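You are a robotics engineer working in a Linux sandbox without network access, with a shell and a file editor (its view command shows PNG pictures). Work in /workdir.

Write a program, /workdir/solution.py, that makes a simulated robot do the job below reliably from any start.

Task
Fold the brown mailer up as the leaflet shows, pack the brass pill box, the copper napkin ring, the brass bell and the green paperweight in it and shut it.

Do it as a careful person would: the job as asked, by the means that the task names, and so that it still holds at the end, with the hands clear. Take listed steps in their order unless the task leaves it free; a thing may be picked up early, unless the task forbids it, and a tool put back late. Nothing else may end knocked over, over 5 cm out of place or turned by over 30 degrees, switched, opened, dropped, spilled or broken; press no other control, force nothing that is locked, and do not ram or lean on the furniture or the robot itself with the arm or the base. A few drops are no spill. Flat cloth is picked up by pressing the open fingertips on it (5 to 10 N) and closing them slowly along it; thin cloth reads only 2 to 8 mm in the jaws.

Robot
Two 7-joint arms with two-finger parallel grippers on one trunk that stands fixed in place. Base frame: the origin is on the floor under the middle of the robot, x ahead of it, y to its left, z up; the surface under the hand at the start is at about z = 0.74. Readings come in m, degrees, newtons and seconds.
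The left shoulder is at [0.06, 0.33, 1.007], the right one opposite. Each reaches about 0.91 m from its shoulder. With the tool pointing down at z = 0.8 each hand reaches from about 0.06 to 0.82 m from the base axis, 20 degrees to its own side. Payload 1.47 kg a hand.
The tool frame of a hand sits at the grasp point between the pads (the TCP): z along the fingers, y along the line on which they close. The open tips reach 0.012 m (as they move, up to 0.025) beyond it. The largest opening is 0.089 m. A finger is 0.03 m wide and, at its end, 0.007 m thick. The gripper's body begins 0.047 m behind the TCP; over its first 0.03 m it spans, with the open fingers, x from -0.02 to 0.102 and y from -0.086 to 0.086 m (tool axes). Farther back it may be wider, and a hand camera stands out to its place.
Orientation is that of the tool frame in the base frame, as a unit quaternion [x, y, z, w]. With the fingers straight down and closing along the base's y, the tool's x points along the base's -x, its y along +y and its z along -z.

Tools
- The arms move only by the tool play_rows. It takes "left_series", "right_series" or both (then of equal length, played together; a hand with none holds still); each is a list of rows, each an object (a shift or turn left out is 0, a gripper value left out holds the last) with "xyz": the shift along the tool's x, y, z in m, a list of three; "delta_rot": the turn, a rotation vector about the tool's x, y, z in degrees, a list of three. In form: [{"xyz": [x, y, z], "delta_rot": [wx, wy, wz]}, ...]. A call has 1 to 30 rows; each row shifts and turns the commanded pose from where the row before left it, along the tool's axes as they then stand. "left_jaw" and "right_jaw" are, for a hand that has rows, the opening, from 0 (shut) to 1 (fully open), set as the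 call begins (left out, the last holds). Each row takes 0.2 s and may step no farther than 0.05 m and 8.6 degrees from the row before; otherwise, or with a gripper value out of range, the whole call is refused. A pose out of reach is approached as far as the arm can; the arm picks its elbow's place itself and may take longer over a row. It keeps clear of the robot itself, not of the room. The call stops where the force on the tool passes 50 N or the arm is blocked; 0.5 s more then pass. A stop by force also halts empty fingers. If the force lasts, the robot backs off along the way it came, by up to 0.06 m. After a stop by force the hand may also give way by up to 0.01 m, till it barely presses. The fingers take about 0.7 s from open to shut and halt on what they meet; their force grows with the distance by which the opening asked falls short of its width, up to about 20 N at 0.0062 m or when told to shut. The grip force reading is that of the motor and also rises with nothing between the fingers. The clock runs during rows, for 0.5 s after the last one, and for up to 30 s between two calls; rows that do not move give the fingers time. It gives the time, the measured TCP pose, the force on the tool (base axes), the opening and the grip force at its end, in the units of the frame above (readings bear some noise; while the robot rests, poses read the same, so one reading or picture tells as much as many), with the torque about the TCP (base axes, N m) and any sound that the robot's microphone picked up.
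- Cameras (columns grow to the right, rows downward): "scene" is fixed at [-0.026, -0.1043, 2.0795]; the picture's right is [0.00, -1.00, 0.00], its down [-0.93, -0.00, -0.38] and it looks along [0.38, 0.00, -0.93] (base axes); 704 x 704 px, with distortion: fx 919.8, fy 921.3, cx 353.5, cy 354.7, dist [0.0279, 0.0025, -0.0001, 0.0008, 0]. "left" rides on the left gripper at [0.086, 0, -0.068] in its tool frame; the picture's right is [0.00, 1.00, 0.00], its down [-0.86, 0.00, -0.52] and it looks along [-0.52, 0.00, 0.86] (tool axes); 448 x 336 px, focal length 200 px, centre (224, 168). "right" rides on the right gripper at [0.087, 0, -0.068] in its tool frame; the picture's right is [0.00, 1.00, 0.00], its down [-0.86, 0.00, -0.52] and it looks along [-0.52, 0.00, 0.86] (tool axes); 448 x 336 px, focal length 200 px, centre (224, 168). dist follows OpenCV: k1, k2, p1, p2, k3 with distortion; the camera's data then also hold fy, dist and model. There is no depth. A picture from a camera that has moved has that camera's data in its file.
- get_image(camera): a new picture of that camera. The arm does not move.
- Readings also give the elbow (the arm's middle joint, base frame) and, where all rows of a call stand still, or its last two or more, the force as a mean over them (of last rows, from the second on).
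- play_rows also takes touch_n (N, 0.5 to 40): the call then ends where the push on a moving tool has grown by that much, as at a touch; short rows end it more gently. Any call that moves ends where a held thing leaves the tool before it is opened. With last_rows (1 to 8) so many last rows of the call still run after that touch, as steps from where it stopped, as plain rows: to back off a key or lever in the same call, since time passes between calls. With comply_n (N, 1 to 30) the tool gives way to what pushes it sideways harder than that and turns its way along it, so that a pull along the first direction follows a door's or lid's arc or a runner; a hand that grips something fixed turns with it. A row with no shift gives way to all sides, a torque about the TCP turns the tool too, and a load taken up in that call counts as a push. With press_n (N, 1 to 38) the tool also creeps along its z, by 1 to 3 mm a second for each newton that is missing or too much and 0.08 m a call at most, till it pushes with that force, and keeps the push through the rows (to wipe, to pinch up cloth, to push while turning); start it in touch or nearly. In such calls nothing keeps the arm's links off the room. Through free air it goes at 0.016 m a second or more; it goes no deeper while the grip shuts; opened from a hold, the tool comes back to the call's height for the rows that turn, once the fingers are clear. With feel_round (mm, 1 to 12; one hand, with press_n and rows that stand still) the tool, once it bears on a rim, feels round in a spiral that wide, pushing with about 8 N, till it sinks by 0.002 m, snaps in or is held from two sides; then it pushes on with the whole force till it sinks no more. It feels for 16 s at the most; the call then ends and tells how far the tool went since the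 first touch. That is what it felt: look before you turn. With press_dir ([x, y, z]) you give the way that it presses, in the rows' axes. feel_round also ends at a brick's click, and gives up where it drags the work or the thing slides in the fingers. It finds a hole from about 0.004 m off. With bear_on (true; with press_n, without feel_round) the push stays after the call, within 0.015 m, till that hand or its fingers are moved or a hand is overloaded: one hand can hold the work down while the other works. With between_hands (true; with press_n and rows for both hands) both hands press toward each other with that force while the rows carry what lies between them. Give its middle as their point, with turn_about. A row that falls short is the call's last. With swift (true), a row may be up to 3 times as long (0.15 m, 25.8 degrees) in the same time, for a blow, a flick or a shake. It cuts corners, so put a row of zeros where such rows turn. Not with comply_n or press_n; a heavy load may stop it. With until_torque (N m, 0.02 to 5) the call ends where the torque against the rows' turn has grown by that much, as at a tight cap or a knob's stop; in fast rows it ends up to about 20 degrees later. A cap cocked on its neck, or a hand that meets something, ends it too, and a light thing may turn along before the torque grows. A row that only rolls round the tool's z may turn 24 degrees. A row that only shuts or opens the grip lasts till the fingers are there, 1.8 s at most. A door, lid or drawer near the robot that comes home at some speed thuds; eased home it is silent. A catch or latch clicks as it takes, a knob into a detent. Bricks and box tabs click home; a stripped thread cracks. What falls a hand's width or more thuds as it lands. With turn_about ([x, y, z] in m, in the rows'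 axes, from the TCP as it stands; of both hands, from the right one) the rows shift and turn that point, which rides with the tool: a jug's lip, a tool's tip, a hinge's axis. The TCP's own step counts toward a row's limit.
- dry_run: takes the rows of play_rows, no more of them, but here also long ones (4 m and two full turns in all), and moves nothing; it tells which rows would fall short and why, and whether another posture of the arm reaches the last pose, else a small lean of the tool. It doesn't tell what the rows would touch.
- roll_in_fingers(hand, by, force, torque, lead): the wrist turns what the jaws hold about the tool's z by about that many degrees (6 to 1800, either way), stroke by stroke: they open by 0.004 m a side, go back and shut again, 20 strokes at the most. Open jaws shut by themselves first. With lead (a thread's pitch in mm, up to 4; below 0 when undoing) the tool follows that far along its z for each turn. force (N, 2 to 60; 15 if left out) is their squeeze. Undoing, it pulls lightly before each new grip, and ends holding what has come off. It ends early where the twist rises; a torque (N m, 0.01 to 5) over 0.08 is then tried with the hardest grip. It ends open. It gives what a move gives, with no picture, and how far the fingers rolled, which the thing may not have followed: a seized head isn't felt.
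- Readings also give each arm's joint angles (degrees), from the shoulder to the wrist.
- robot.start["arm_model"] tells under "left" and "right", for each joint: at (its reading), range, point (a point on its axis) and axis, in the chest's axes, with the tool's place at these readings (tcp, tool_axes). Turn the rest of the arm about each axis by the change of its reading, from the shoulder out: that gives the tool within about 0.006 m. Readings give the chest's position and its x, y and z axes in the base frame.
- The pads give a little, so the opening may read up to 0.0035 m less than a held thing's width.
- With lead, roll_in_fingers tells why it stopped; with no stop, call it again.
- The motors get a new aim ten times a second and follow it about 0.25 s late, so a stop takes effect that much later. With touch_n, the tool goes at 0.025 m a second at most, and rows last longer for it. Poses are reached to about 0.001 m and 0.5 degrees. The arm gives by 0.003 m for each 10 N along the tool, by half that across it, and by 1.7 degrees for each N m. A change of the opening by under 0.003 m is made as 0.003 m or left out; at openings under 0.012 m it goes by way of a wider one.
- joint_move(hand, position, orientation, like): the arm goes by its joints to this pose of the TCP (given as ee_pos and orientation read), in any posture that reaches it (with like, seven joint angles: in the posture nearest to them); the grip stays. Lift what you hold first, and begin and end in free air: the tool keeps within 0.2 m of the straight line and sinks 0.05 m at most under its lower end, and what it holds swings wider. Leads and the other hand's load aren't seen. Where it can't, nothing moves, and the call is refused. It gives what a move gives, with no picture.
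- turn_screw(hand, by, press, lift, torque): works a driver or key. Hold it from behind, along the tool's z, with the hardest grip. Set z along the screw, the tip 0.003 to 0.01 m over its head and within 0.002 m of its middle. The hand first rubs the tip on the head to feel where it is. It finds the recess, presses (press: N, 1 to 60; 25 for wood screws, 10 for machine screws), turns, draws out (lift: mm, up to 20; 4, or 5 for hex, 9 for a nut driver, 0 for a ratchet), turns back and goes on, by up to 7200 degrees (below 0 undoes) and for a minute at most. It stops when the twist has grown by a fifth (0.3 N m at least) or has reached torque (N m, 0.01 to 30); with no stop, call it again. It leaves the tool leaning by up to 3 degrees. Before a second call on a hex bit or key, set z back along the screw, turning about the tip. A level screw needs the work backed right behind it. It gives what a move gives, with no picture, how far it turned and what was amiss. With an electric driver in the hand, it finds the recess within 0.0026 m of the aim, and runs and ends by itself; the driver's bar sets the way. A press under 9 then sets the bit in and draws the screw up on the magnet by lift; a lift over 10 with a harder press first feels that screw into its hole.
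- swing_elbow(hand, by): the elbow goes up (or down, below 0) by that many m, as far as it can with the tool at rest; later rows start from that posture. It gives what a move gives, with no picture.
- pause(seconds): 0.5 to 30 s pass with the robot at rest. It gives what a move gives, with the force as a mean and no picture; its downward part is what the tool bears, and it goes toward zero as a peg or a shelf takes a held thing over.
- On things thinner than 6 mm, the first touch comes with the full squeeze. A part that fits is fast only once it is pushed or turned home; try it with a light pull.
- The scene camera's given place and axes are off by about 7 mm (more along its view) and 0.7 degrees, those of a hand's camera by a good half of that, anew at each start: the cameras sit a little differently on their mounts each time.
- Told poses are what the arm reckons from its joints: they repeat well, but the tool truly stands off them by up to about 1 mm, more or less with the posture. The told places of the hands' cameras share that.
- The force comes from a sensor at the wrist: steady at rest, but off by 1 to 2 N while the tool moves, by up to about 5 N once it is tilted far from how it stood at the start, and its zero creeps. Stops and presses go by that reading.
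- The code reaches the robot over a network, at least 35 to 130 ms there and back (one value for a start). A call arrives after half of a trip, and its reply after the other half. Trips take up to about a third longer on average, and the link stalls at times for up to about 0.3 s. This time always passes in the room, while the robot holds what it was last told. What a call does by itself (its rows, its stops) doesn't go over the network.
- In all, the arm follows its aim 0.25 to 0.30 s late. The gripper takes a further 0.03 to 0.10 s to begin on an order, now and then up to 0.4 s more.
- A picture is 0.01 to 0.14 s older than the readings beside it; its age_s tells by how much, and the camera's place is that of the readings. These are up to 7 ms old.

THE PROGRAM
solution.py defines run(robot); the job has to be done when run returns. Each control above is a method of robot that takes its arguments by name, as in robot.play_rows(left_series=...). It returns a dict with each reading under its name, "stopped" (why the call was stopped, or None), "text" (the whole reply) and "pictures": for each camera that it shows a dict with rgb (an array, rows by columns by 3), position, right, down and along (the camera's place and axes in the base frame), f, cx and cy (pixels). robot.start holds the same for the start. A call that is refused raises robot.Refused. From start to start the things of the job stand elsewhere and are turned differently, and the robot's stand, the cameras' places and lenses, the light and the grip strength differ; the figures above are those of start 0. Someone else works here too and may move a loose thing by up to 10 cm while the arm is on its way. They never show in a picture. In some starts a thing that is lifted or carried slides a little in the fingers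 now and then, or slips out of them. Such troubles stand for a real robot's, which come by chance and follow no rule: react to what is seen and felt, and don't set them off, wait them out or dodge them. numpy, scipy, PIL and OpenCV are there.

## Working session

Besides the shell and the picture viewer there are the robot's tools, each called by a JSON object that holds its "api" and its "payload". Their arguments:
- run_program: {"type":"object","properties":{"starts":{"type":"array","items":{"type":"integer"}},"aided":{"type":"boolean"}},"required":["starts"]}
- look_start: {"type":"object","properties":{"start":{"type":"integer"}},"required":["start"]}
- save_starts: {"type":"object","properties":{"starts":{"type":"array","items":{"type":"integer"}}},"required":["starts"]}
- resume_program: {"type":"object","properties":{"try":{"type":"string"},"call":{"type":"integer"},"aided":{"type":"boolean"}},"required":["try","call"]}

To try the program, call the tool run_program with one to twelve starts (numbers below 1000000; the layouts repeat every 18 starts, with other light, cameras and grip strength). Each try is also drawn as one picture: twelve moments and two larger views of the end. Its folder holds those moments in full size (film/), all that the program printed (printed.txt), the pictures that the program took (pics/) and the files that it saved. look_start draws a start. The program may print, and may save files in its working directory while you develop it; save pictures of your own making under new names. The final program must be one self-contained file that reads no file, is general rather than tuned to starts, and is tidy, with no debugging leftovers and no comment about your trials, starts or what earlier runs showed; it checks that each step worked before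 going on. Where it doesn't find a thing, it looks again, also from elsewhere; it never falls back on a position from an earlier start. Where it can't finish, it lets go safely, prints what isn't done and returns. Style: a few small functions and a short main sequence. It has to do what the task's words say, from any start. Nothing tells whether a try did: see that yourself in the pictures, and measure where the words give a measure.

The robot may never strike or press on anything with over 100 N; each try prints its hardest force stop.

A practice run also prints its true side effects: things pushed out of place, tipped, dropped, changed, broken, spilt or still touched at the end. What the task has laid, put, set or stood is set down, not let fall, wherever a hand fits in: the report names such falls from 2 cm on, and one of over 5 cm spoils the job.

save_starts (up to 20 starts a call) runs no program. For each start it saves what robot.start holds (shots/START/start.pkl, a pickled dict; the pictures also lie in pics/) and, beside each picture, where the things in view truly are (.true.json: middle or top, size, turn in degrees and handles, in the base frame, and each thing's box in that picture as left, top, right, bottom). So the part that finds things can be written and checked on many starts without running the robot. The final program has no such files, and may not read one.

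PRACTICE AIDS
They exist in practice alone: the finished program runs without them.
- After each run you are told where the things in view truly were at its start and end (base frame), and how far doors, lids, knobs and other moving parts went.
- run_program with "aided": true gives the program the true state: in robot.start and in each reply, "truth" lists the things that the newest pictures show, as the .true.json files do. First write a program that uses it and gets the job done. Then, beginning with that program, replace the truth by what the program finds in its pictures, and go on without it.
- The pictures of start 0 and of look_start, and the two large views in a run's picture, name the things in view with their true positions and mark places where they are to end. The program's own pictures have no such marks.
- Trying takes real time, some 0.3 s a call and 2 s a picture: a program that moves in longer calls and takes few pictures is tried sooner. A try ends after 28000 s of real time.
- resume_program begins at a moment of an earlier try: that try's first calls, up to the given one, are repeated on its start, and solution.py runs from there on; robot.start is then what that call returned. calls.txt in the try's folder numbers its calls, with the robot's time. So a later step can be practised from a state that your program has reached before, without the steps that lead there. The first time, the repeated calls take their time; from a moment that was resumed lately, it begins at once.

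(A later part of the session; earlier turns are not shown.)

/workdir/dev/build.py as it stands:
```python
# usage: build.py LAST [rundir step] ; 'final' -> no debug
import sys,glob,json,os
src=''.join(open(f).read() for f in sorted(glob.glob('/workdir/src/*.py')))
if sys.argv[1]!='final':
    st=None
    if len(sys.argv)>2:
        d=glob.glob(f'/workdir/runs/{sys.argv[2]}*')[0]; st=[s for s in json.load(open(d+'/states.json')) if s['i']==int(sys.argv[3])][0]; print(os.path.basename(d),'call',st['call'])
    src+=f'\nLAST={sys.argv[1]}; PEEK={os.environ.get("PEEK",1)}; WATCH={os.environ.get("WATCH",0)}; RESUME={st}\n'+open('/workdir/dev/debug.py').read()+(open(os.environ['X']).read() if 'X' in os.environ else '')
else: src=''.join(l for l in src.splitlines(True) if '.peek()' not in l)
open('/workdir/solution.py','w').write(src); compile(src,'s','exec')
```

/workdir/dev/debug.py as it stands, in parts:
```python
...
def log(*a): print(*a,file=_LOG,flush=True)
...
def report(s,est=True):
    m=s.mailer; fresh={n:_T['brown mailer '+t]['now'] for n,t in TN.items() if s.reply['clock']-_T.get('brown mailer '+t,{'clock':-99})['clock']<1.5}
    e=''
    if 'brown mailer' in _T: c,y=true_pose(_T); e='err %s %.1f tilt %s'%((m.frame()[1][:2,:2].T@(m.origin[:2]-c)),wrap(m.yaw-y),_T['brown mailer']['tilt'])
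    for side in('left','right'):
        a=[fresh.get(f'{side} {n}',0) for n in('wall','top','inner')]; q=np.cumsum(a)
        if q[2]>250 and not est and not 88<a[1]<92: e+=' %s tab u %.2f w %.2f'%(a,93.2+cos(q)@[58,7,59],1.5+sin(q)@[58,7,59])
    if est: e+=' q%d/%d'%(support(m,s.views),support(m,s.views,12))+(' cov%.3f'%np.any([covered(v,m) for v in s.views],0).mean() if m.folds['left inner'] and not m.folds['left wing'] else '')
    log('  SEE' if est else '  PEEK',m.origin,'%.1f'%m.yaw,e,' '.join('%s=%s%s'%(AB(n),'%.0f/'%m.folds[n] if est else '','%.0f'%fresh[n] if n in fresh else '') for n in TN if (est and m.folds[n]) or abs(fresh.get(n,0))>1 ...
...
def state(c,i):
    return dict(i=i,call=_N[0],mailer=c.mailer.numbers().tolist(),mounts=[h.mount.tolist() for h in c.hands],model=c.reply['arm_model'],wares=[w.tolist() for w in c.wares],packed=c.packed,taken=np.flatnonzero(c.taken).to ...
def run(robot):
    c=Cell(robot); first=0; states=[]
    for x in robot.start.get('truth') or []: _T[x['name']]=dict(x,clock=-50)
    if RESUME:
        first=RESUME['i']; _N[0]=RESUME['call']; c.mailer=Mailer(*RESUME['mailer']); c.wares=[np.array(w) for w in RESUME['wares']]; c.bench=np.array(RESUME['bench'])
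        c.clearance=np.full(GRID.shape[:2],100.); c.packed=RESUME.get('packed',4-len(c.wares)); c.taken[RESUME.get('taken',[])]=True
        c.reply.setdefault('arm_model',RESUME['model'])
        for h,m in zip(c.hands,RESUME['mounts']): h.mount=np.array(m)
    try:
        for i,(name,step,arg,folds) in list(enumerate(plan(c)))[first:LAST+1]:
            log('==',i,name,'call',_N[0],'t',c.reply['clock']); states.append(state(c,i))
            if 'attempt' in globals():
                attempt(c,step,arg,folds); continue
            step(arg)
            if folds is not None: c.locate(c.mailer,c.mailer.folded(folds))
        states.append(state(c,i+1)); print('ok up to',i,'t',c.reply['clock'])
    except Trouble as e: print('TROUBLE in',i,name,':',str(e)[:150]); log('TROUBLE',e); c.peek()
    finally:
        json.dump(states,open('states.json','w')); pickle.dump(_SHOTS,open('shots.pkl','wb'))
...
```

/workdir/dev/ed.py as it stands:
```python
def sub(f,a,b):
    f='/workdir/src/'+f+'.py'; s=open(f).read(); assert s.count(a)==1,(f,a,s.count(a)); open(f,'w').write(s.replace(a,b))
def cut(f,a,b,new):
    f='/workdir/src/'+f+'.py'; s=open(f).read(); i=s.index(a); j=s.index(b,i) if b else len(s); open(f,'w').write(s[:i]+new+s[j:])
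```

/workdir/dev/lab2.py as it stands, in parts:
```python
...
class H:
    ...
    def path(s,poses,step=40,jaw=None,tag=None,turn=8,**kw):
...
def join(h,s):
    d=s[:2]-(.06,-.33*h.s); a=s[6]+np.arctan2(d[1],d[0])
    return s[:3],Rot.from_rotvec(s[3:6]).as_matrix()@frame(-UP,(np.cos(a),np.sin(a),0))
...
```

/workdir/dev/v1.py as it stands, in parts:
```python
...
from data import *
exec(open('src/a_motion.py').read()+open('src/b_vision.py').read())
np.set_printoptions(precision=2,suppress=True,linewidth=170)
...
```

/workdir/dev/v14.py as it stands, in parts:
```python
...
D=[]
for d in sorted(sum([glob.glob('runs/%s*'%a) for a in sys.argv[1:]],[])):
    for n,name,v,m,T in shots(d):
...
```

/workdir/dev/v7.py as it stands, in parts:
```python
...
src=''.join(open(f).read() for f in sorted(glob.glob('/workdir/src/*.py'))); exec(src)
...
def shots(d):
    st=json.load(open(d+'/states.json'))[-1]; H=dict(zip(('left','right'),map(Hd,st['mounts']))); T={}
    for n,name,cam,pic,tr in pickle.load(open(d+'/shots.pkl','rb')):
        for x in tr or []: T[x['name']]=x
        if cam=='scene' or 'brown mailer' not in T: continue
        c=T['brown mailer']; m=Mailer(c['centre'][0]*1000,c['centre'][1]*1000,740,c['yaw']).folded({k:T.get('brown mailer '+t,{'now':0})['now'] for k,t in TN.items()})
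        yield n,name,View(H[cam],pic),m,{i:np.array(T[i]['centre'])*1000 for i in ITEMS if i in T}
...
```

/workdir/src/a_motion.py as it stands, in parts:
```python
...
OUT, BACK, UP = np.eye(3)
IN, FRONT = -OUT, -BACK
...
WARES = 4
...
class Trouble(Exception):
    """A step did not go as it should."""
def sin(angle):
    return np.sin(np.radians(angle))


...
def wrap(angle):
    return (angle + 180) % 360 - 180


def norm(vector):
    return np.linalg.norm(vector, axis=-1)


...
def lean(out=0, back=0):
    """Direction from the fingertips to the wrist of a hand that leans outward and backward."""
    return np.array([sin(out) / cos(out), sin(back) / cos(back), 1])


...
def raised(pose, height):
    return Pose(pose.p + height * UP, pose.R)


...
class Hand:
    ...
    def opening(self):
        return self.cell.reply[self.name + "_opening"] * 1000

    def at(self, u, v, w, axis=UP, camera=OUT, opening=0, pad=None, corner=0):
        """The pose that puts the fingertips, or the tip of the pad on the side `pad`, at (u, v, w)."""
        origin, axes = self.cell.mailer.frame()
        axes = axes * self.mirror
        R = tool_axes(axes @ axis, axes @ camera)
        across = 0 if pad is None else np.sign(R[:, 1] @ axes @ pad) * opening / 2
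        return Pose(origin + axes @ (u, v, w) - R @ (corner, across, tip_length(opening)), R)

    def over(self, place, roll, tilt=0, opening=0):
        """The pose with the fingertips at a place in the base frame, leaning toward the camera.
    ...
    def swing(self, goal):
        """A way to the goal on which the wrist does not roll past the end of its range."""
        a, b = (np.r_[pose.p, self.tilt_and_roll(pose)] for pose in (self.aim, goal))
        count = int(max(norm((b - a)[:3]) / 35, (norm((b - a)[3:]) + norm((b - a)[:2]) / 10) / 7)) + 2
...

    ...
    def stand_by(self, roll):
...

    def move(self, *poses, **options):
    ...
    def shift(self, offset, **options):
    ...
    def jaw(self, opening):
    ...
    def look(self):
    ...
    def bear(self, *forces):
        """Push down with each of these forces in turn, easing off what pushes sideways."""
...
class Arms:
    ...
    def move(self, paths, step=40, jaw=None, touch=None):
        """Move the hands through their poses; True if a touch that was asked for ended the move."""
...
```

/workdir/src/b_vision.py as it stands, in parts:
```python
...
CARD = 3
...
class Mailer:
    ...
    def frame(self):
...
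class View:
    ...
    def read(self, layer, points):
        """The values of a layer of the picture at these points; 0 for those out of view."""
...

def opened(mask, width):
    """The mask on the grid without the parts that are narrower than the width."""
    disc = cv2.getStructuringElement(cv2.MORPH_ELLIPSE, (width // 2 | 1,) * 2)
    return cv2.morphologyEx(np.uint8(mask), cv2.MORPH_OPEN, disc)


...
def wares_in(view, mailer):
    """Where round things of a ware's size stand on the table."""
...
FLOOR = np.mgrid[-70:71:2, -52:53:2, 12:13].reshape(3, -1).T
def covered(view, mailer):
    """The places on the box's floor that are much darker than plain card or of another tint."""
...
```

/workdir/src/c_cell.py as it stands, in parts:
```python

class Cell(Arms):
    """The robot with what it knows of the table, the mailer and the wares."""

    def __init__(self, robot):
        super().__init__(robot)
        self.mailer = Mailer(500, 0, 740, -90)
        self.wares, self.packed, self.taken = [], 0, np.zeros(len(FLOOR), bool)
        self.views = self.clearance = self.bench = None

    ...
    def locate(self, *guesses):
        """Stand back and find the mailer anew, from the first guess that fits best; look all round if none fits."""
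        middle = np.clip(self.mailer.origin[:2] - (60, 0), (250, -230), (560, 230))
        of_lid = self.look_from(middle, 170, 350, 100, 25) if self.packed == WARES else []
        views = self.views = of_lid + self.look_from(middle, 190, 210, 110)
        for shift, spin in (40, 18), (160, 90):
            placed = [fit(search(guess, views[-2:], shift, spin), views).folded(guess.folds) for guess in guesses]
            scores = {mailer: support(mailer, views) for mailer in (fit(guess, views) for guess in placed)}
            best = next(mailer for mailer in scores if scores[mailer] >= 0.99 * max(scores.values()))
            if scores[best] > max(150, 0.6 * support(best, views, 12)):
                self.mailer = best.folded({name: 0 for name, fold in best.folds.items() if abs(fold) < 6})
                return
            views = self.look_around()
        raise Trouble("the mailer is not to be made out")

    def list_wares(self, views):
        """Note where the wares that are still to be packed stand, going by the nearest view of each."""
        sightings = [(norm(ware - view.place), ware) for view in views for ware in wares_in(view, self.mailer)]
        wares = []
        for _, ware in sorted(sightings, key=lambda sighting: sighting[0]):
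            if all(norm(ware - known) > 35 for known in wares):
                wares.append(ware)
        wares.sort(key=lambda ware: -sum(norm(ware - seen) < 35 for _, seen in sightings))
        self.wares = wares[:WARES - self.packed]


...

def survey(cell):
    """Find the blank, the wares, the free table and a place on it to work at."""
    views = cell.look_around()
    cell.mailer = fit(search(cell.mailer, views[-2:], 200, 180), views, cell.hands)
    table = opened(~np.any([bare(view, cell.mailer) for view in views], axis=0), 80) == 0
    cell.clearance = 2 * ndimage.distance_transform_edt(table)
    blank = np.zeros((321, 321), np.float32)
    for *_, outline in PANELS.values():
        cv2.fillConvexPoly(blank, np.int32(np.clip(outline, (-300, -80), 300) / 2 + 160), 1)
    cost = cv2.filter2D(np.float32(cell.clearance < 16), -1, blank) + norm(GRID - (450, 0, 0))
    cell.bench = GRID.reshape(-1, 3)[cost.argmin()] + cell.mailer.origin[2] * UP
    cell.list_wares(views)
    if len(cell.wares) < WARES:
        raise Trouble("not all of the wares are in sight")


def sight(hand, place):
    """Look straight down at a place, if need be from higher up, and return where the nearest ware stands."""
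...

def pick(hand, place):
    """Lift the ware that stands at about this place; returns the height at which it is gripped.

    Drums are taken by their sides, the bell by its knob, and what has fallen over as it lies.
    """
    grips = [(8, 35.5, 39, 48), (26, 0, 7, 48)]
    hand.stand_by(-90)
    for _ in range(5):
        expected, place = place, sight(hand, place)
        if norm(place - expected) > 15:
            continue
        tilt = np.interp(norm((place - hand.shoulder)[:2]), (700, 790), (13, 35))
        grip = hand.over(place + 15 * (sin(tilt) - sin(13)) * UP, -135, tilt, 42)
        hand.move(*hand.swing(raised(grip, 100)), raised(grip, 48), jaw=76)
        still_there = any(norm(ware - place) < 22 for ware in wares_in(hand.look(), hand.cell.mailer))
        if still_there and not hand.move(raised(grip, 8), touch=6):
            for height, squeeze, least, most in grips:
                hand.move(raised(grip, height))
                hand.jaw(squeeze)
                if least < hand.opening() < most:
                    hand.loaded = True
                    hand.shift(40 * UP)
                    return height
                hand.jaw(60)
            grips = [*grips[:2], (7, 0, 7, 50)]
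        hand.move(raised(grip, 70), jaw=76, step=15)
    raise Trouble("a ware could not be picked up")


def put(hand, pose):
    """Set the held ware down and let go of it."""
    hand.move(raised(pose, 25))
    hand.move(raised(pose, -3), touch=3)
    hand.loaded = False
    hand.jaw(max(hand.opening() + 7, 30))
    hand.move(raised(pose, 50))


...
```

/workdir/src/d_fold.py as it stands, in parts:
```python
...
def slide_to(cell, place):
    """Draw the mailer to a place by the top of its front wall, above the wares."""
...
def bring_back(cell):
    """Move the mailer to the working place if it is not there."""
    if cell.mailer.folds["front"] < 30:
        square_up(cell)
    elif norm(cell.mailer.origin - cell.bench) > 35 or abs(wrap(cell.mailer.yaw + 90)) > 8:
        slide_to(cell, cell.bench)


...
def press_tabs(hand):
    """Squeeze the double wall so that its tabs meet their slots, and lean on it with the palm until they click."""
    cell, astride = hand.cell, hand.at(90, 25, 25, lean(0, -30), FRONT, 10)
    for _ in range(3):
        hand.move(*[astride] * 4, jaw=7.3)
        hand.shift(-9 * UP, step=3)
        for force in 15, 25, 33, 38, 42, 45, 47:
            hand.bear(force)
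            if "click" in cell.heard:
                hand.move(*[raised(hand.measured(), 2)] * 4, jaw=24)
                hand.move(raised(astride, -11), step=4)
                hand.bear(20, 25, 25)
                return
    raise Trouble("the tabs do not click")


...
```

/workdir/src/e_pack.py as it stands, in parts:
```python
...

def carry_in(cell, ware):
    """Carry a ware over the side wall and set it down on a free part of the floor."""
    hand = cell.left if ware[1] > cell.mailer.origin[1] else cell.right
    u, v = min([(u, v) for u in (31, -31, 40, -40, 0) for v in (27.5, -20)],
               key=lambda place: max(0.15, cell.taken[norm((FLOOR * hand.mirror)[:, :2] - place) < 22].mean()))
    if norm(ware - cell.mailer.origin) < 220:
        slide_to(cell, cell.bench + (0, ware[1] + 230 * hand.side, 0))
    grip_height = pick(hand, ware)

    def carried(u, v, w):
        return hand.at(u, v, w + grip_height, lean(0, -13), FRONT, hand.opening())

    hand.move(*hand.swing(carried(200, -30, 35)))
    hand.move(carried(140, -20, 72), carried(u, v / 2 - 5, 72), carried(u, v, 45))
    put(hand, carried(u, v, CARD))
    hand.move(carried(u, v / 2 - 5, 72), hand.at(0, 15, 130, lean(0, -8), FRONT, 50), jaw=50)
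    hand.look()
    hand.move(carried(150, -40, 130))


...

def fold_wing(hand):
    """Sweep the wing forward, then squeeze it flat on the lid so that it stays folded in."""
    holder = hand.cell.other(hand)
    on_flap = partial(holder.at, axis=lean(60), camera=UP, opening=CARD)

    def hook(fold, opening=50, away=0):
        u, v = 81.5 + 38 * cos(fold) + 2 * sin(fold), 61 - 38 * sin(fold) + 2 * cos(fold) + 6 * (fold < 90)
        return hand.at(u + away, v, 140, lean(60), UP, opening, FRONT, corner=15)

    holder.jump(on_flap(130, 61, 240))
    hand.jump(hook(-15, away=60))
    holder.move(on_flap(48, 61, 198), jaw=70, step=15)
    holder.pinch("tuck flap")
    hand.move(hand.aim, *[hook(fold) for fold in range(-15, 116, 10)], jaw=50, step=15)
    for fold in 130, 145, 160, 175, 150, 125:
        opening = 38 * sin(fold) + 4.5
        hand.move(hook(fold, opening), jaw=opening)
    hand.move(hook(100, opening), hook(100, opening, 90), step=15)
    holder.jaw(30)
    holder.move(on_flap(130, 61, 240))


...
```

View /tmp/m.png

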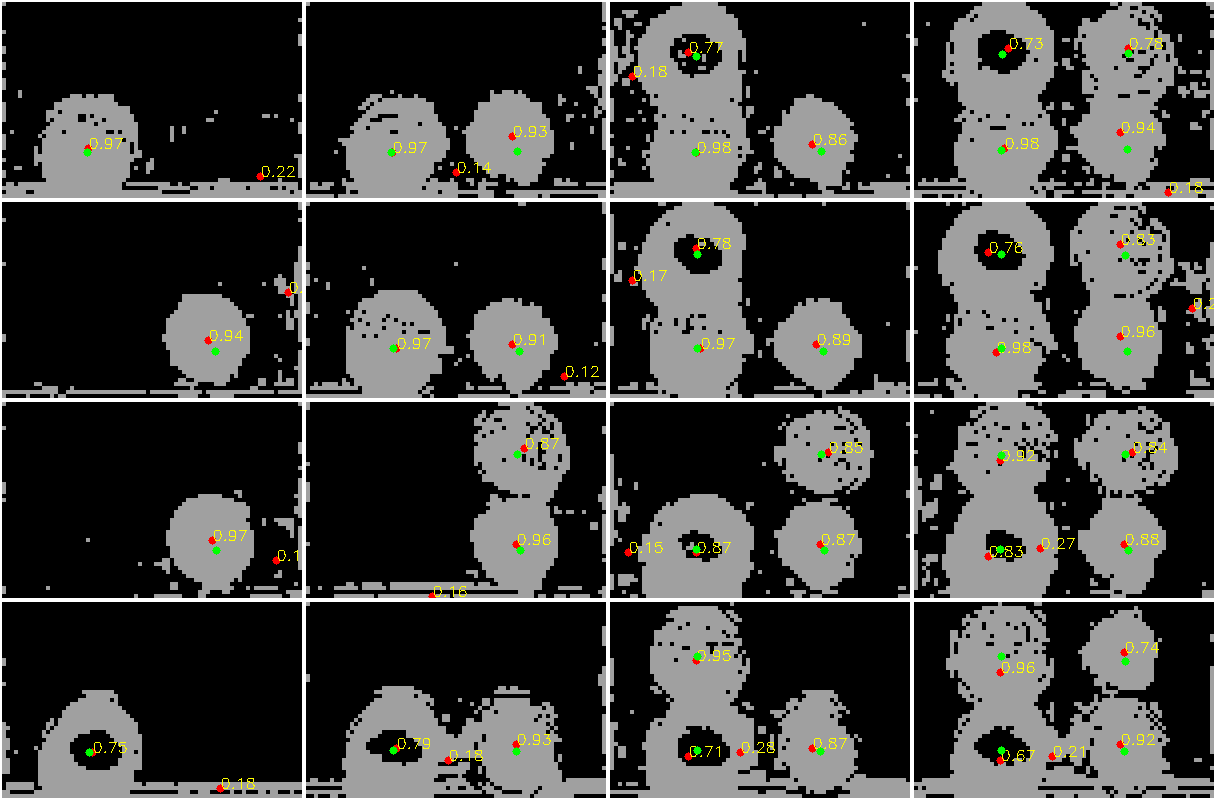

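```bash
cd /workdir && dev/L 097_start42 11 | cut -c1-230 | tail -28; echo; dev/L 097_start47 11 | cut -c1-200 | grep press_tabs; cat dev/x2.py
```

```text
  556 crease_tuck  L [47.6 56.3 198.4] F[-1.4 0.4 1.2] op3.2/20 J[-7 108 72 77 50] | R [100.5 1.1 56.8] F[0.7 -2.2 13.3] op61.6/4 J[-10 128 50 33 78]   
  557 crease_tuck  L [48.4 38.8 190.1] F[-1.7 0.6 1.4] op3.2/21 J[-4 130 94 67 -12] | R [100.9 1.7 56.8] F[0.4 -1.2 12.5] op61.6/4 J[-10 128 50 33 78]   
  558 crease_tuck  L [48.2 39.5 190.1] F[-0.8 0.9 1.1] op19.9/0 J[-4 129 94 67 -12] | R [100.9 1.8 56.8] F[0.5 -1.1 12.5] op61.6/4 J[-10 128 50 33 78]   
  559 crease_tuck  L [147.9 2.8 220.1] F[-1.3 1. 1. ] op19.9/0 J[-11 133 81 77 -9] | R [100.8 1.7 56.8] F[1.1 -1.1 12.7] op61.6/4 J[-10 128 50 33 78]   
  560 unpin  R [100.5 1.5 110.9] F[-0.1 0.3 -0.6] op60.0/0 J[-12 128 42 38 87] stopped in row 3 (right hand): the held thing left the tool; the commanded   
  561 unpin  R [100.6 0.7 146.2] F[-0.4 0.6 -0.4] op60.0/0 J[-13 127 37 42 92]   
  SEE [510.4  31.1 740. ] -95.8 err [-0.1  0.4] 0.2 tilt 0 q1684/1778 fw=88/89 bw=92/ l=0/3 tf=45/44 lfe=90/90 lbe=90/90 llw=93/90 low=90/90 lwt=91/95 liw=90/85 rfe=89/90 rbe=90/ rlw=94/90 row=90/90 r
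== 19 shut the lid call 571 t 853.1
  572 shut_lid jm L [153.7 19.8 271.6] F[0. 0.2 0.5] op88.8/0 J[-17 105 22 72 84]   
  573 hold_wall jm R [193.5 1. 177.6] F[-0.1 0.7 -0.4] op88.8/0 J[-20 131 31 49 88]   
  574 hold_wall  R [101.3 0.6 57.1] F[0. 0.8 2.6] op60.0/0 J[-12 128 50 33 79]   
  575 hold_wall  R [101.1 0.9 57. ] F[0.6 -1.9 9.9] op61.2/2 J[-11 128 50 33 79]   
  576 hold_wall  R [100.1 1.2 56.9] F[0.9 -2.4 13.1] op61.6/4 J[-11 128 51 33 78]   
  577 shut_lid  L [0.1 61. 236.8] F[0.3 0.2 0.6] op49.6/0 J[-10 79 4 77 113] | R [100.2 1.2 56.9] F[0.6 -2.6 13.4] op61.6/4 J[-11 128 51 33 78]   
  578 shut_lid  L [-0.6 13.3 147.6] F[0.5 -1.3 5.4] op50.4/2 J[-9 102 3 59 115] | R [100.3 1.2 56.8] F[0.9 -2.5 13.4] op61.6/3 J[-11 128 51 33 78]   
  579 shut_lid  L [-0.9 0.7 133.9] F[0.5 0.8 4.5] op38.9/4 J[-8 107 3 56 116] | R [100.3 1.3 56.8] F[0.8 -2.5 13.4] op61.6/4 J[-11 128 51 33 78]   
  580 shut_lid  L [-1.1 -10. 120.3] F[0.5 0.2 4.7] op41.5/4 J[-9 116 -1 46 120] | R [100.3 1.3 56.8] F[0.8 -2.5 13.3] op61.6/3 J[-11 128 51 33 78]   
  581 shut_lid  L [-1.2 -17.6 106.2] F[-0.7 -0.1 3.8] op43.9/4 J[-10 123 -5 37 125] | R [100.3 1.3 56.8] F[0.9 -2.5 13.3] op61.6/4 J[-11 128 51 33 78]   
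  582 shut_lid  L [-1.3 -22.4 91.3] F[0.4 -1.6 4.6] op48.4/3 J[-11 129 -12 28 132] | R [100.3 1.3 56.8] F[0.9 -2.5 13.3] op61.6/3 J[-11 128 51 33 78]   
  583 shut_lid  L [-1.5 -23.1 78.4] F[0.8 -2. 5.2] op50.8/3 J[-14 132 -20 21 139] | R [100.4 1.3 56.8] F[0.9 -2.3 13.3] op61.6/3 J[-11 128 51 33 78]   
  584 shut_lid  L [-1.4 -26.3 68.7] F[-0.2 -1.7 4.6] op50.8/4 J[-15 134 -23 18 143] | R [100.4 1.3 56.8] F[0.8 -2.3 13.3] op61.6/4 J[-11 128 51 33 78]   
  585 shut_lid  L [-0.7 -37. 78.2] F[1. 1.7 3. ] op72.5/1 J[-6 118 2 44 118] | R [100.2 1.6 56.9] F[0.6 -1.7 13.6] op61.6/4 J[-11 128 51 33 78]   
  586 shut_lid  L [-0.7 -40. 61.9] F[1.3 0.7 4.3] op72.0/2 J[-6 120 2 42 118] | R [100.3 1.6 56.9] F[0.7 -1.6 13.4] op61.6/4 J[-11 128 51 33 78]   
  587 shut_lid  L [-0.7 -40.2 59.1] F[1. 1.6 3.5] op72.0/1 J[-6 120 2 41 118] | R [100.3 1.6 56.9] F[0.7 -1.6 13.4] op61.6/4 J[-11 128 51 33 78]   
  588 shut_lid  L [-0.2 -39.3 129.6] F[0.2 0.3 0.3] op71.6/0 J[-6 116 1 52 119] | R [100.3 1.6 56.9] F[0.6 -1.8 13.8] op61.6/4 J[-11 128 51 33 78]   
  589 unpin  R [99.9 1.5 110.7] F[0.1 0.1 -0.5] op60.0/0 J[-13 128 42 38 87] stopped in row 3 (right hand): the held thing left the tool; the commanded   
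  590 unpin  R [100.6 1.6 146.1] F[-0.4 0.7 -0.1] op60.0/0 J[-14 127 37 42 92]   
  SEE [509.7  31.8 740. ] -95.6 err [0.1 0.7] -0.6 tilt 0 q1551/1554 fw=90/89 bw=92/91 l=90/90 tf=90/89 lfe=90/90 lbe=90/90 llw=92/90 low=90/90 lwt=90/95 liw=90/85 rfe=90/90 rbe=90/90 rlw=92/90 row=90

  270 press_tabs  L [88.7 24.6 26.4] F[-2.9 -0.4 2.7] op16.4/16 J[-68 129 84 25 165]   
  271 press_tabs  L [89.4 25.3 26.1] F[-0.1 -6.5 19.5] op13.2/14 J[-68 129 85 25 164]   
  272 press_tabs  L [89.5 25.2 26.1] F[-1.1 0.5 14.2] op13.2/14 J[-68 129 86 25 164]   
  273 press_tabs  L [89.5 25.4 26. ] F[-0.8 -2.5 21. ] op13.2/13 J[-68 129 86 25 164]   
  274 press_tabs  L [89.7 25.7 23.6] F[-0.5 -1.4 23.4] op13.2/14 J[-68 129 87 24 164]   
  275 press_tabs  L [90.6 25.2 16.1] F[0.5 0.3 19.2] op11.1/9 J[-66 129 88 24 163]   
  276 press_tabs  L [90.5 25.1 15.2] F[0.5 -5.5 31. ] op11.1/8 J[-66 129 88 24 163]   
  277 press_tabs  L [90.4 24.8 14.6] F[-0.2 -2.5 38.1] op10.7/9 J[-66 129 87 24 163]   
  278 press_tabs  L [90.5 24.8 14.4] F[-0.1 -3.3 42.5] op10.7/8 J[-66 129 87 24 163]   
  279 press_tabs  L [89.8 25.1 25.4] F[1. 0.7 0.1] op9.7/5 J[-68 129 84 26 164]   
  280 press_tabs  L [88.9 25.7 18.9] F[-1. 0.2 3.1] op9.7/6 J[-67 129 86 25 164]   
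  281 press_tabs  L [89.4 25.2 15.3] F[-0.7 0.1 5.1] op9.7/5 J[-67 128 86 25 163]   
  282 press_tabs  L [89.2 26.1 13.6] F[-0.7 -1.7 13.3] op9.7/5 J[-66 128 86 25 163]  click, click 
  283 press_tabs  L [89.3 26.6 15.5] F[0.4 1. 0.7] op23.9/0 J[-67 128 86 25 164]   
  284 press_tabs  L [89.8 25.1 14.6] F[-0.4 1.5 0.7] op23.9/0 J[-66 128 86 25 164]   
  285 press_tabs  L [89.6 26.7 13.3] F[0.4 1.2 9.6] op23.9/0 J[-66 128 86 25 163]   
  286 press_tabs  L [89.6 26.5 12.4] F[-0. -1.1 19.3] op23.9/0 J[-66 128 86 25 163]   
  287 press_tabs  L [89.7 26.4 12.1] F[-0.4 -1.9 21.4] op23.9/0 J[-66 128 86 25 163]   

_hm=Hand.move
def hm(s,*poses,**o):
    if traceback.extract_stack()[-2].name=='carry_in' and len(poses)==3 and DROPS:
        u=DROPS.pop(0)
        if u:
            u1=(s.cell.mailer.frame()[1].T@(poses[1].p-s.cell.mailer.origin))[0]*s.side
            t=(140-u)/(140-u1); _hm(s,poses[0],Pose(poses[0].p+t*(poses[1].p-poses[0].p),poses[0].R)); s.loaded=False; s.jaw(s.opening()+6)
            raise Trouble('a ware slipped (test)')
    return _hm(s,*poses,**o)
Hand.move=hm
```

```bash
cd /workdir && grep -A7 "click" runs/097_start42/log.txt | cut -c1-150 | tail -9; grep -B8 "click" runs/097_start42/log.txt | cut -c1-120 | tail -9; echo; for d in runs/09[3-7]*; do [ -f $d/log.txt ] && grep -A5 "press_tabs.*click" $d/log.txt | grep -v '^--' | awk 'NR%6==0' | sed 's/.*press_tabs//; s/ J\[[^]]*\]//g' | cut -c1-110; done | head -40
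```

```text
--
  349 press_tabs  L [91.1 25. 12.4] F[-1.7 3.7 26.8] op9.6/6 J[-34 130 87 -2 134]  click, click 
  350 press_tabs  L [91.4 24.6 14.4] F[0.1 0.7 0. ] op24.0/0 J[-33 131 84 -3 137]   
  351 press_tabs  L [90.1 25.3 14.6] F[0.1 0.6 -0.2] op24.0/0 J[-33 130 84 -3 137]   
  352 press_tabs  L [89.9 26.6 12.3] F[-2.5 3.1 14.1] op24.0/0 J[-32 130 85 -3 135]   
  353 press_tabs  L [89.8 25.7 10.8] F[-6.3 5.5 33.9] op24.0/0 J[-32 130 82 -2 139]   
  354 press_tabs  L [96.6 17.9 9.4] F[0.3 -5.2 16.4] op24.0/0 J[-34 133 77 -1 143] stopped in row 1 (left hand): the force on the tool passed its limi
  TROUBLE stopped in row 1 (left hand): the force on the tool passed its limit at 60 N (the readings are from after the stop); the commanded pose is n
  355 let_go  L [93.4 21.7 12. ] F[0.6 0.9 0.8] op24.0/0 J[-31 131 82 -3 138]   
  341 lock_side  L [77.5 9.2 28.3] F[-1.2 -0.4 1.9] op36.4/2 J[-60 129 54 28 166]   
  342 lock_side  L [81.1 24.9 25.9] F[-1.7 -0.6 1.4] op28.1/1 J[-42 132 77 1 146]   
  343 lock_side  L [84.7 24.7 26.4] F[-2. -0. 0.1] op22.8/15 J[-41 132 79 1 143]   
  344 press_tabs  L [88.1 25. 26.7] F[-2.9 -0.5 3.2] op17.3/15 J[-40 132 80 0 141]   
  345 press_tabs  L [88. 25.5 25.5] F[-2.2 -5.4 20.6] op17.3/16 J[-38 131 83 -1 138]   
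  346 press_tabs  L [88. 25.5 25.4] F[-1.6 -0.8 14. ] op17.3/15 J[-38 131 84 -1 138]   
  347 press_tabs  L [88.3 25.6 24.9] F[-1.8 -0.9 21.1] op17.3/15 J[-37 131 86 -2 136]   
  348 press_tabs  L [89.1 25.9 18.8] F[1.9 1.3 12.6] op14.4/16 J[-36 130 88 -2 134]   
  349 press_tabs  L [91.1 25. 12.4] F[-1.7 3.7 26.8] op9.6/6 J[-34 130 87 -2 134]  click, click 

  R [91. 23.8 11. ] F[0. -3.1 24.5] op24.1/0   
  L [89.4 26.6 14.4] F[-0.3 -3.7 19.7] op23.5/0   
  R [89.5 24.9 11.3] F[-1.9 -1.9 19.9] op24.0/0   
  L [89.4 25.8 11.5] F[-1.8 -0.7 19.1] op24.0/0   
  R [90.4 24.3 11.6] F[-0.8 -2.3 22.7] op23.9/0   
  L [88.3 26.8 12.4] F[-0.6 -1.6 21.5] op23.9/0   
  R [88.9 24.7 11.3] F[-1.4 -4.3 21.8] op23.6/0   
  L [89.6 25.5 11.7] F[-0.1 -2.3 22.2] op23.6/0   
  R [90.3 24.7 11.4] F[-1.6 -1.9 22.6] op24.1/0   
  L [89.1 27.1 12. ] F[-0.2 -0.4 20.6] op24.1/0   
  R [89.8 24.8 11.6] F[-2.3 -1.8 22.5] op24.4/0   
  L [88.4 25.1 11.8] F[-1.5 -0.9 20.2] op23.7/0   
  R [89.8 24.6 11.6] F[-0.3 -3. 22.5] op24.0/0   
  L [89.6 25.8 11.5] F[-0.7 -2.7 21.8] op24.0/0   
  R [90.3 24. 11.2] F[-0.7 -1.3 23.7] op23.9/0   
  L [88.5 25.8 11.8] F[-1. -1.6 20.3] op23.7/0   
  R [89.7 25. 11.1] F[-2. -2.8 24.3] op24.2/0   
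  L [89. 26.3 12. ] F[-0.2 -3. 18.6] op24.2/0   
  R [90.1 24.8 11.8] F[-1.6 -0.2 24.1] op24.0/0   
  L [88.8 25.9 11.5] F[-1.3 -0.6 21.9] op23.6/0   
  R [88.6 24.4 11.9] F[0.5 -3. 20. ] op24.4/0   
  L [96.6 17.9 9.4] F[0.3 -5.2 16.4] op24.0/0 stopped in row 1 (left hand): the force on the tool passed its l
  R [89.8 24.9 11.4] F[-1. -1.5 25.5] op23.9/0   
  L [89.7 26.4 12.1] F[-0.4 -1.9 21.4] op23.9/0   
  R [89.6 25. 11.5] F[-2.2 -1.7 24.7] op23.8/0   
  L [88.1 27. 12.2] F[-0.9 -1.6 21.4] op24.2/0   
```

```bash
cd /workdir && cat > /tmp/b.py <<'E'
import glob,re
for d in sorted(glob.glob('runs/09[3-7]*')+glob.glob('runs/088*')):
    try: L=open(d+'/log.txt').read().splitlines()
    except: continue
    see='';out=[];j7=0
    for l in L:
        if l.startswith('  SEE'): see=re.sub(r' +',' ',l[5:l.index('err')] if 'err' in l else l[5:30])
        if 'press_tabs' in l and 'click' in l:
            out.append(see+' '+' '.join(re.findall(r'([LR]) \[[89]\d\.\d? ?\s?2[^J]*(J\[[^]]*\])',l)[0]))
    print(d[5:],' || '.join(out), 'REACH' if any('REACH' in l and 'lock_side' in l for l in L) else '')
E
python3 /tmp/b.py; grep -n "SEE\|==\|TROUB" runs/097_start42/log.txt | cut -c1-110 | sed -n 8,36p
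```

```text
088_start10  [502.7 -6.5 740. ] -89.9  R J[-55 130 85 11 153] ||  [501.3 -2.3 740. ] -87.2  L J[-68 131 87 24 162] 
088_start11  [504.5 -6.1 740. ] -90.0  R J[-55 130 85 11 153] ||  [502.9 -5.1 740. ] -87.4  L J[-67 129 87 25 162] 
088_start12  
088_start13  [505.7 -8.4 740. ] -91.2  R J[-58 130 87 13 154] ||  [515.7 1.1 740. ] -93.3  L J[-47 128 76 5 152] 
088_start14  [505. -6. 740.] -90.1  R J[-56 130 85 12 154] ||  [515.5 3.9 740. ] -90.9  L J[-54 128 82 10 153] 
088_start2  [505.2 -9.1 740. ] -90.5  R J[-57 130 85 13 154] ||  [517.4 -10.8 740. ] -90.7  L J[-58 126 81 17 158] 
088_start8  [504.8 -9.9 740. ] -90.1  R J[-54 130 85 10 152] ||  [514.3 1.4 740. ] -92.3  L J[-51 129 78 7 154] 
093_start12  
094_start18  [503.1 -14.9 740. ] -90.8  R J[-56 131 88 11 150] ||  [503.4 -17.1 740. ] -87.8  L J[-68 129 86 25 164] 
094_start19  [503.9 -11.4 740. ] -90.5  R J[-54 132 82 8 154] ||  [509.8 -11. 740. ] -89.2  L J[-61 128 82 17 161] 
094_start20  [504.2 -8.6 740. ] -90.5  R J[-52 130 84 8 152] ||  [503.8 -10.4 740. ] -86.8  L J[-67 129 87 26 164] 
094_start21  [506.9 -6. 740. ] -89.9  R J[-53 131 80 8 154] ||  [513.7 -5.2 740. ] -87.4  L J[-65 129 84 21 162] 
094_start22  [503.4 -10.5 740. ] -89.8  R J[-55 131 86 10 151] ||  [509.4 -11.4 740. ] -87.1  L J[-66 128 86 25 164] 
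094_start28  [505.3 -5.3 740. ] -89.8  R J[-51 130 84 7 152] ||  [507.5 -5.8 740. ] -85.0  L J[-72 130 89 29 166] 
094_start33  [506.6 -6.5 740. ] -90.5  R J[-52 130 84 8 152] ||  [508.1 -7.7 740. ] -88.8  L J[-61 128 83 18 160] 
094_start34  [521.1 -4.5 740. ] -90.0  R J[-53 129 78 9 156] ||  [529.3 -3.7 740. ] -88.2  L J[-61 127 82 16 160] 
094_start35  [502.5 -15.8 740. ] -90.5  R J[-55 132 83 8 152] ||  [510.1 -16.8 740. ] -89.0  L J[-64 128 84 21 162] 
095_start33  
097_start38  [502.8 -5.2 740. ] -89.8  R J[-51 130 82 8 154] ||  [501.6 -6.1 740. ] -88.4  L J[-62 130 87 17 159] 
097_start42  [497.7 24.2 740. ] -96.7  R J[-79 129 96 47 173] ||  [503.8 27.2 740. ] -95.3  L J[-34 130 87 -2 134] REACH
097_start47  [507. -8.7 740. ] -90.0  R J[-51 130 80 8 154] ||  [509.2 -8.5 740. ] -86.7  L J[-66 128 86 25 163] 
097_start48  
097_start49  [506.5 -6.1 740. ] -89.7  R J[-51 130 82 8 153] ||  [511.2 -4.6 740. ] -85.9  L J[-67 128 86 26 164] 
93:  SEE [453.2  -5.2 740. ] -89.8 err [-0.8  0.2] 0.2 tilt 0 q1549/1722 
94:== 3 bend a wing up call 111 t 143.2
111:  SEE [453.3  -5.5 740. ] -90.0 err [-0.5  0.3] 0.0 tilt 0 q1516/1727 llw=28/
112:== 4 raise the front and back walls call 129 t 169.8
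142:  SEE [499.9 -13.1 740. ] -90.1 err [ 0.1 -0.1] -0.1 tilt 0 q1305/1363 fw=65/ bw=46/ l=7/ llw=22/20
143:== 5 fold the left ears in call 160 t 227.0
163:  SEE [500.1 -12.9 740. ] -90.3 err [-0.1 -0.9] -0.3 tilt 0 q1256/1379 fw=57/57 bw=43/43 l=8/8 lfe=93/88 l
164:== 6 fold the right ears in call 181 t 262.1
179:  TROUBLE stopped in row 14 (right hand): the force on the tool passed its limit at 50 N (the readings are
191:  SEE [492.2  24.6 740. ] -96.3 err [-0.6  0.1] -0.3 tilt 0 q1312/1448 fw=54/53 bw=39/ l=9/ lfe=90/87 lbe=
223:  SEE [492.4  24.4 740. ] -96.3 err [-0.3 -0.7] -0.3 tilt 0 q1293/1395 fw=54/ bw=42/ l=9/ lfe=89/87 lbe=89
224:== 7 raise the right wall call 248 t 363.7
240:  SEE [497.7  24.2 740. ] -96.7 err [-0.2 -0.3] 0.3 tilt 0 q1200/1286 fw=65/ bw=44/ l=7/ lfe=88/87 lbe=88/
241:== 8 lock the right wall call 265 t 393.7
267:  TROUBLE a pose is out of reach
278:  SEE [504.5  25.8 740. ] -95.2 err [0.2 0.5] -0.2 tilt 0 q967/1082 fw=90/ bw=91/ lfe=88/84 lbe=87/ llw=14
279:== 9 flatten the wing call 302 t 447.9
292:  SEE [504.1  26.7 740. ] -95.1 err [0.3 0.1] -0.1 tilt 0 q965/1105 fw=87/ bw=87/ lfe=89/84 lbe=88/ llw=0/
293:== 10 raise the left wall call 316 t 471.2
311:  SEE [503.8  27.2 740. ] -95.3 err [-0.2 -0.3] -0.3 tilt 0 q1004/1147 fw=88/87 bw=87/87 lfe=88/88 lbe=86/
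312:== 11 lock the left wall call 333 t 497.5
334:  TROUBLE stopped in row 1 (left hand): the force on the tool passed its limit at 60 N (the readings are f
346:  SEE [502.4  29.9 740. ] -95.5 err [0.1 0.4] -0.5 tilt 0 q825/835 cov0.000 fw=89/89 bw=90/ lfe=90/90 lbe=
347:== 12 pack ware 1 of 4 call 367 t 546.9
369:  SEE [502.4  30.1 740. ] -95.5 err [-0.1  0.4] -0.5 tilt 0 q880/892 cov0.107 fw=89/ bw=90/ lfe=90/90 lbe=
373:  SEE [502.5  30.1 740. ] -95.5 err [-0.1  0.5] -0.5 tilt 0 q851/864 cov0.103 fw=89/ bw=90/ lfe=90/90 lbe=
374:== 13 pack ware 2 of 4 call 398 t 590.0
393:  SEE [502.6  30.4 740. ] -95.6 err [-0.4  0.6] -0.6 tilt 0 q850/856 cov0.245 fw=90/ bw=89/ lfe=90/90 lbe=
397:  SEE [502.7  30.3 740. ] -95.7 err [-0.4  0.7] -0.7 tilt 0 q859/868 cov0.248 fw=89/ bw=90/ lfe=90/90 lbe=
```

```bash
cd /workdir && cp -r src /tmp/src_before_101 && PYTHONPATH=dev python3 - <<'E'
from ed import *
s=open('src/b_vision.py').read()
s=s[:s.index('FLOOR = ')]+'''FLOOR = np.moveaxis(np.mgrid[-74:75:2, -46:51:2, 18:19], 0, -1)[:, :, 0]


def ware_in_box(view, mailer, known):
    """Where the box's floor shows a ware besides the known ones, by its tint or its texture; else None."""
    origin, axes = mailer.frame()
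    colours = np.dstack([view.read(layer, origin + FLOOR @ axes.T) + 1 for layer in view.colours])
    tints = colours / colours.sum(2, keepdims=True)
    texture = abs(ndimage.gaussian_laplace(np.log(colours.sum(2)), 1, truncate=6))
    odd = (norm(tints - np.median(tints, (0, 1))) > 0.045) | (texture > 0.06)
    for place in known:
        odd &= norm((FLOOR - place)[..., :2]) > 30
    share = ndimage.convolve(np.float32(odd), disc(46) / disc(46).sum(), mode="constant")
    return FLOOR[share > 0.9 * share.max()].mean(0) if share.max() > 0.35 else None
'''
open('src/b_vision.py','w').write(s)
sub('b_vision','''def opened(mask, width):
    """The mask on the grid without the parts that are narrower than the width."""
    disc = cv2.getStructuringElement(cv2.MORPH_ELLIPSE, (width // 2 | 1,) * 2)
    return cv2.morphologyEx(np.uint8(mask), cv2.MORPH_OPEN, disc)
''','''def disc(width):
    return cv2.getStructuringElement(cv2.MORPH_ELLIPSE, (width // 2 | 1,) * 2)


def opened(mask, width):
    """The mask on the grid without the parts that are narrower than the width."""
    return cv2.morphologyEx(np.uint8(mask), cv2.MORPH_OPEN, disc(width))
''')
E
cat dev/ed.py; grep -n "def disc" src/b_vision.py
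```

```text
def sub(f,a,b):
    f='/workdir/src/'+f+'.py'; s=open(f).read(); assert s.count(a)==1,(f,a,s.count(a)); open(f,'w').write(s.replace(a,b))
def cut(f,a,b,new):
    f='/workdir/src/'+f+'.py'; s=open(f).read(); i=s.index(a); j=s.index(b,i) if b else len(s); open(f,'w').write(s[:i]+new+s[j:])
154:def disc(width):
```

```bash
cd /workdir && PYTHONPATH=dev python3 - <<'E'
from ed import *
cut('e_pack','def carry_in','def fold_wing','''SLOTS = np.array([(u, v, 0) for u in (31, -31, 40, -40, 0) for v in (27.5, -20)])


def over_floor(hand, u, v, w):
    return hand.at(u, v, w, lean(0, -13), FRONT, hand.opening())


def stow(hand, held):
    """Set the ware, which is held at that height, down on a free part of the floor."""
    def room(slot):
        return min([38, *[norm((slot * hand.mirror - place) * (0.7, 1, 0)) for place in hand.cell.packed]])

    u, v, _ = max(SLOTS, key=room)
    above = over_floor(hand, u, v / 2 - 5, 72 + held)
    hand.move(above, over_floor(hand, u, v, 45 + held))
    put(hand, over_floor(hand, u, v, CARD + held))
    hand.move(above)


def carry_in(hand, ware):
    """Carry a ware over the side wall into the box."""
    cell = hand.cell
    if norm(ware - cell.mailer.origin) < 220:
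        slide_to(cell, cell.bench + (0, ware[1] + 230 * hand.side, 0))
    held = pick(hand, ware)
    hand.move(*hand.swing(over_floor(hand, 200, -30, 35 + held)), over_floor(hand, 140, -20, 72 + held))
    stow(hand, held)


def look_in(hand):
    """Where a new ware stands in the box; if none does, the box is moved, since it may hide it."""
    cell = hand.cell
    hand.move(*hand.swing(hand.at(0, 15, 130, lean(0, -8), FRONT, 50)), jaw=50)
    place = ware_in_box(hand.look(), cell.mailer, cell.packed)
    hand.move(over_floor(hand, 150, -40, 140))
    if place is None:
        slide_to(cell, cell.bench + (0, -90 if cell.mailer.origin[1] > 0 else 90, 0))
        raise Trouble("the ware is not in the box")
    return place


def reseat(hand):
    """Set a ware that has slipped into the box down properly, if the fingers fit round it."""
    u, v, _ = np.clip(look_in(hand) * hand.mirror, (-42, -25, 0), (42, 28, 0))
    grip = over_floor(hand, u, v, CARD)
    above = over_floor(hand, u, v / 2 - 5, 80)
    hand.move(above, jaw=60)
    held = not hand.move(raised(grip, 48), touch=6) and grasp(hand, grip, GRIPS)
    if held:
        stow(hand, held)
    hand.move(above)


def pack_one(cell):
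    """Pack the next ware, or the one that is missing from the table, and see that it is in the box."""
    if len(cell.wares) + len(cell.packed) == WARES:
        bring_back(cell)
        cell.wares.sort(key=lambda ware: (norm(ware - cell.bench) > 280, ware[0]))
        hand = cell.left if cell.wares[0][1] > cell.mailer.origin[1] else cell.right
        carry_in(hand, cell.wares.pop(0))
    else:
        hand = cell.right
        reseat(hand)
    cell.packed.append(look_in(hand))


''')
cut('c_cell','def pick(','def put(','''def grasp(hand, grip, ways):
    """Go down over a ware and lift it in the first way that holds; returns that grip's height, or None."""
    if not hand.move(raised(grip, 8), touch=6):
        for height, squeeze, least in ways:
            hand.move(raised(grip, height))
            hand.jaw(squeeze)
            if least < hand.opening() < 49:
                hand.loaded = True
                hand.shift(40 * UP)
                return height
            hand.jaw(60)
    hand.move(raised(grip, 55), step=15)
    return None


def pick(hand, place):
    """Lift the ware that stands at about this place; returns the height at which it is held."""
    ways = GRIPS[:2]
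    hand.stand_by(-90)
    for _ in range(5):
        expected, place = place, sight(hand, place)
        if norm(place - expected) > 15:
            continue
        tilt = np.interp(norm((place - hand.shoulder)[:2]), (700, 790), (13, 35))
        grip = hand.over(place + 15 * (sin(tilt) - sin(13)) * UP, -135, tilt, 42)
        hand.move(*hand.swing(raised(grip, 100)), raised(grip, 48), jaw=76)
        if any(norm(ware - place) < 22 for ware in wares_in(hand.look(), hand.cell.mailer)):
            held, ways = grasp(hand, grip, ways), GRIPS
            if held:
                return held
        hand.move(raised(grip, 70), jaw=76)
    raise Trouble("a ware could not be picked up")


''')
sub('c_cell','''def survey(cell):''','''# Height, opening asked and least width: for a drum's sides, the bell's knob and what has fallen over.
GRIPS = (8, 35.5, 39), (26, 0, 7), (7, 0, 7)


def survey(cell):''')
sub('c_cell','self.wares, self.packed, self.taken = [], 0, np.zeros(len(FLOOR), bool)','self.wares, self.packed = [], []')
sub('c_cell','if self.packed == WARES','if len(self.packed) == WARES')
sub('c_cell','WARES - self.packed]','WARES - len(self.packed)]')
sub('d_fold','> 35 or abs(wrap(cell.mailer.yaw + 90)) > 8','> 35 or abs(wrap(cell.mailer.yaw + 89)) > 5')
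sub('d_fold','hand.bear(20, 25, 25)','hand.bear(18, 22, 22)')
s=open('dev/debug.py').read()
s=s.replace("+(' cov%.3f'%np.any([covered(v,m) for v in s.views],0).mean() if m.folds['left inner'] and not m.folds['left wing'] else '')","+(' packed %s'%np.array(s.packed)[:,:2].round().tolist() if s.packed and not m.folds['left wing'] else '')")
s=s.replace("packed=c.packed,taken=np.flatnonzero(c.taken).tolist(),","packed=[p.tolist() for p in c.packed],")
s=s.replace("c.packed=RESUME.get('packed',4-len(c.wares)); c.taken[RESUME.get('taken',[])]=True","c.packed=[np.array(p) for p in RESUME['packed'] or []]")
open('dev/debug.py','w').write(s)
E
cat > dev/v15.py <<'E'
import sys; sys.path.insert(0,'dev')
from v7 import *
import re
code=src[src.index('def ware_in_box'):src.index('class Cell')].replace('def ware_in_box','def wb').replace('if share.max() > 0.35 else None',', FLOOR.reshape(-1,3)[share.argmax()], share.max()'); exec(code)
E=[];lo=[];hi=[]
for d in sorted(sum([glob.glob('runs/%s*'%a) for a in sys.argv[1:]],[])):
    K=[]; out=[]
    for n,name,v,m,T in shots(d):
        if name not in('carry_in','look_in'): continue
        o,R=m.frame(); W=[R.T@(t-o) for t in T.values()]; W=[w for w in W if abs(w[0])<85 and abs(w[1])<59]
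        K=K[:len(W)-1] if len(W)>len(K) else K
        p,q,s=wb(v,m,K)
        if len(W)>len(K): K.append(p); lo.append(s); E.append(np.r_[min([(p-w)[:2] for w in W],key=norm),min([(q-w)[:2] for w in W],key=norm)])
        f=wb(v,m,K)[2]; hi.append(f); out.append('%.2f/%.2f %s'%(s,f,E[-1][:2]))
    print(d[5:],*out)
print(min(lo),max(hi),np.mean(E,0),np.std(E,0),np.abs(E).max(0))
E
python3 dev/v15.py 097; python3 dev/build.py 19
```

```text
097_start38 0.97/0.19 [ 0. -2.] 0.91/0.09 [-4. -7.] 0.72/0.13 [-2. -4.] 0.75/0.16 [-1. -3.]
097_start42 0.91/0.12 [-4. -6.] 0.97/0.11 [ 1. -1.] 0.74/0.11 [-2. -3.] 0.78/0.16 [-3. -4.]
097_start47 0.96/0.09 [-3. -5.] 0.82/0.14 [ 2. -4.] 0.86/0.09 [0. 0.] 0.87/0.13 [ 1. -3.]
097_start48
097_start49 0.75/0.17 [ 1. -1.] 0.93/0.14 [-1. -3.] 0.90/0.14 [ 0. -2.] 0.69/0.12 [-2. -5.]
0.6932668 0.19451371 [-1. -3. -1. -4.] [2. 2. 2. 2.] [4. 7. 5. 8.]
```

```bash
cd /workdir && PYTHONPATH=dev python3 - <<'E'
from ed import *
sub('b_vision','-46:51:2, 18:19','-46:53:2, 12:13')
sub('b_vision','FLOOR[share > 0.9 * share.max()].mean(0) if','FLOOR.reshape(-1, 3)[share.argmax()] if')
E
python3 dev/v15.py 097; PEEK=0 python3 dev/build.py 19
```

```text
097_start38 0.96/0.11 [-2.  2.] 0.94/0.08 [-3. -4.] 0.72/0.12 [-2. -2.] 0.78/0.10 [-0. -3.]
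097_start42 0.96/0.09 [-4. -4.] 0.95/0.03 [-1.  2.] 0.74/0.09 [-1. -3.] 0.85/0.12 [-3. -4.]
097_start47 0.97/0.02 [-2. -1.] 0.81/0.05 [ 3. -1.] 0.85/0.06 [-0.  3.] 0.87/0.09 [-1.  0.]
097_start48
097_start49 0.73/0.13 [ 1. -0.] 0.94/0.11 [2. 0.] 0.88/0.10 [-1. -2.] 0.73/0.12 [-1. -5.]
0.7157107 0.1296758 [-1. -1. -1. -1.] [2. 2. 2. 2.] [4. 5. 4. 5.]
```

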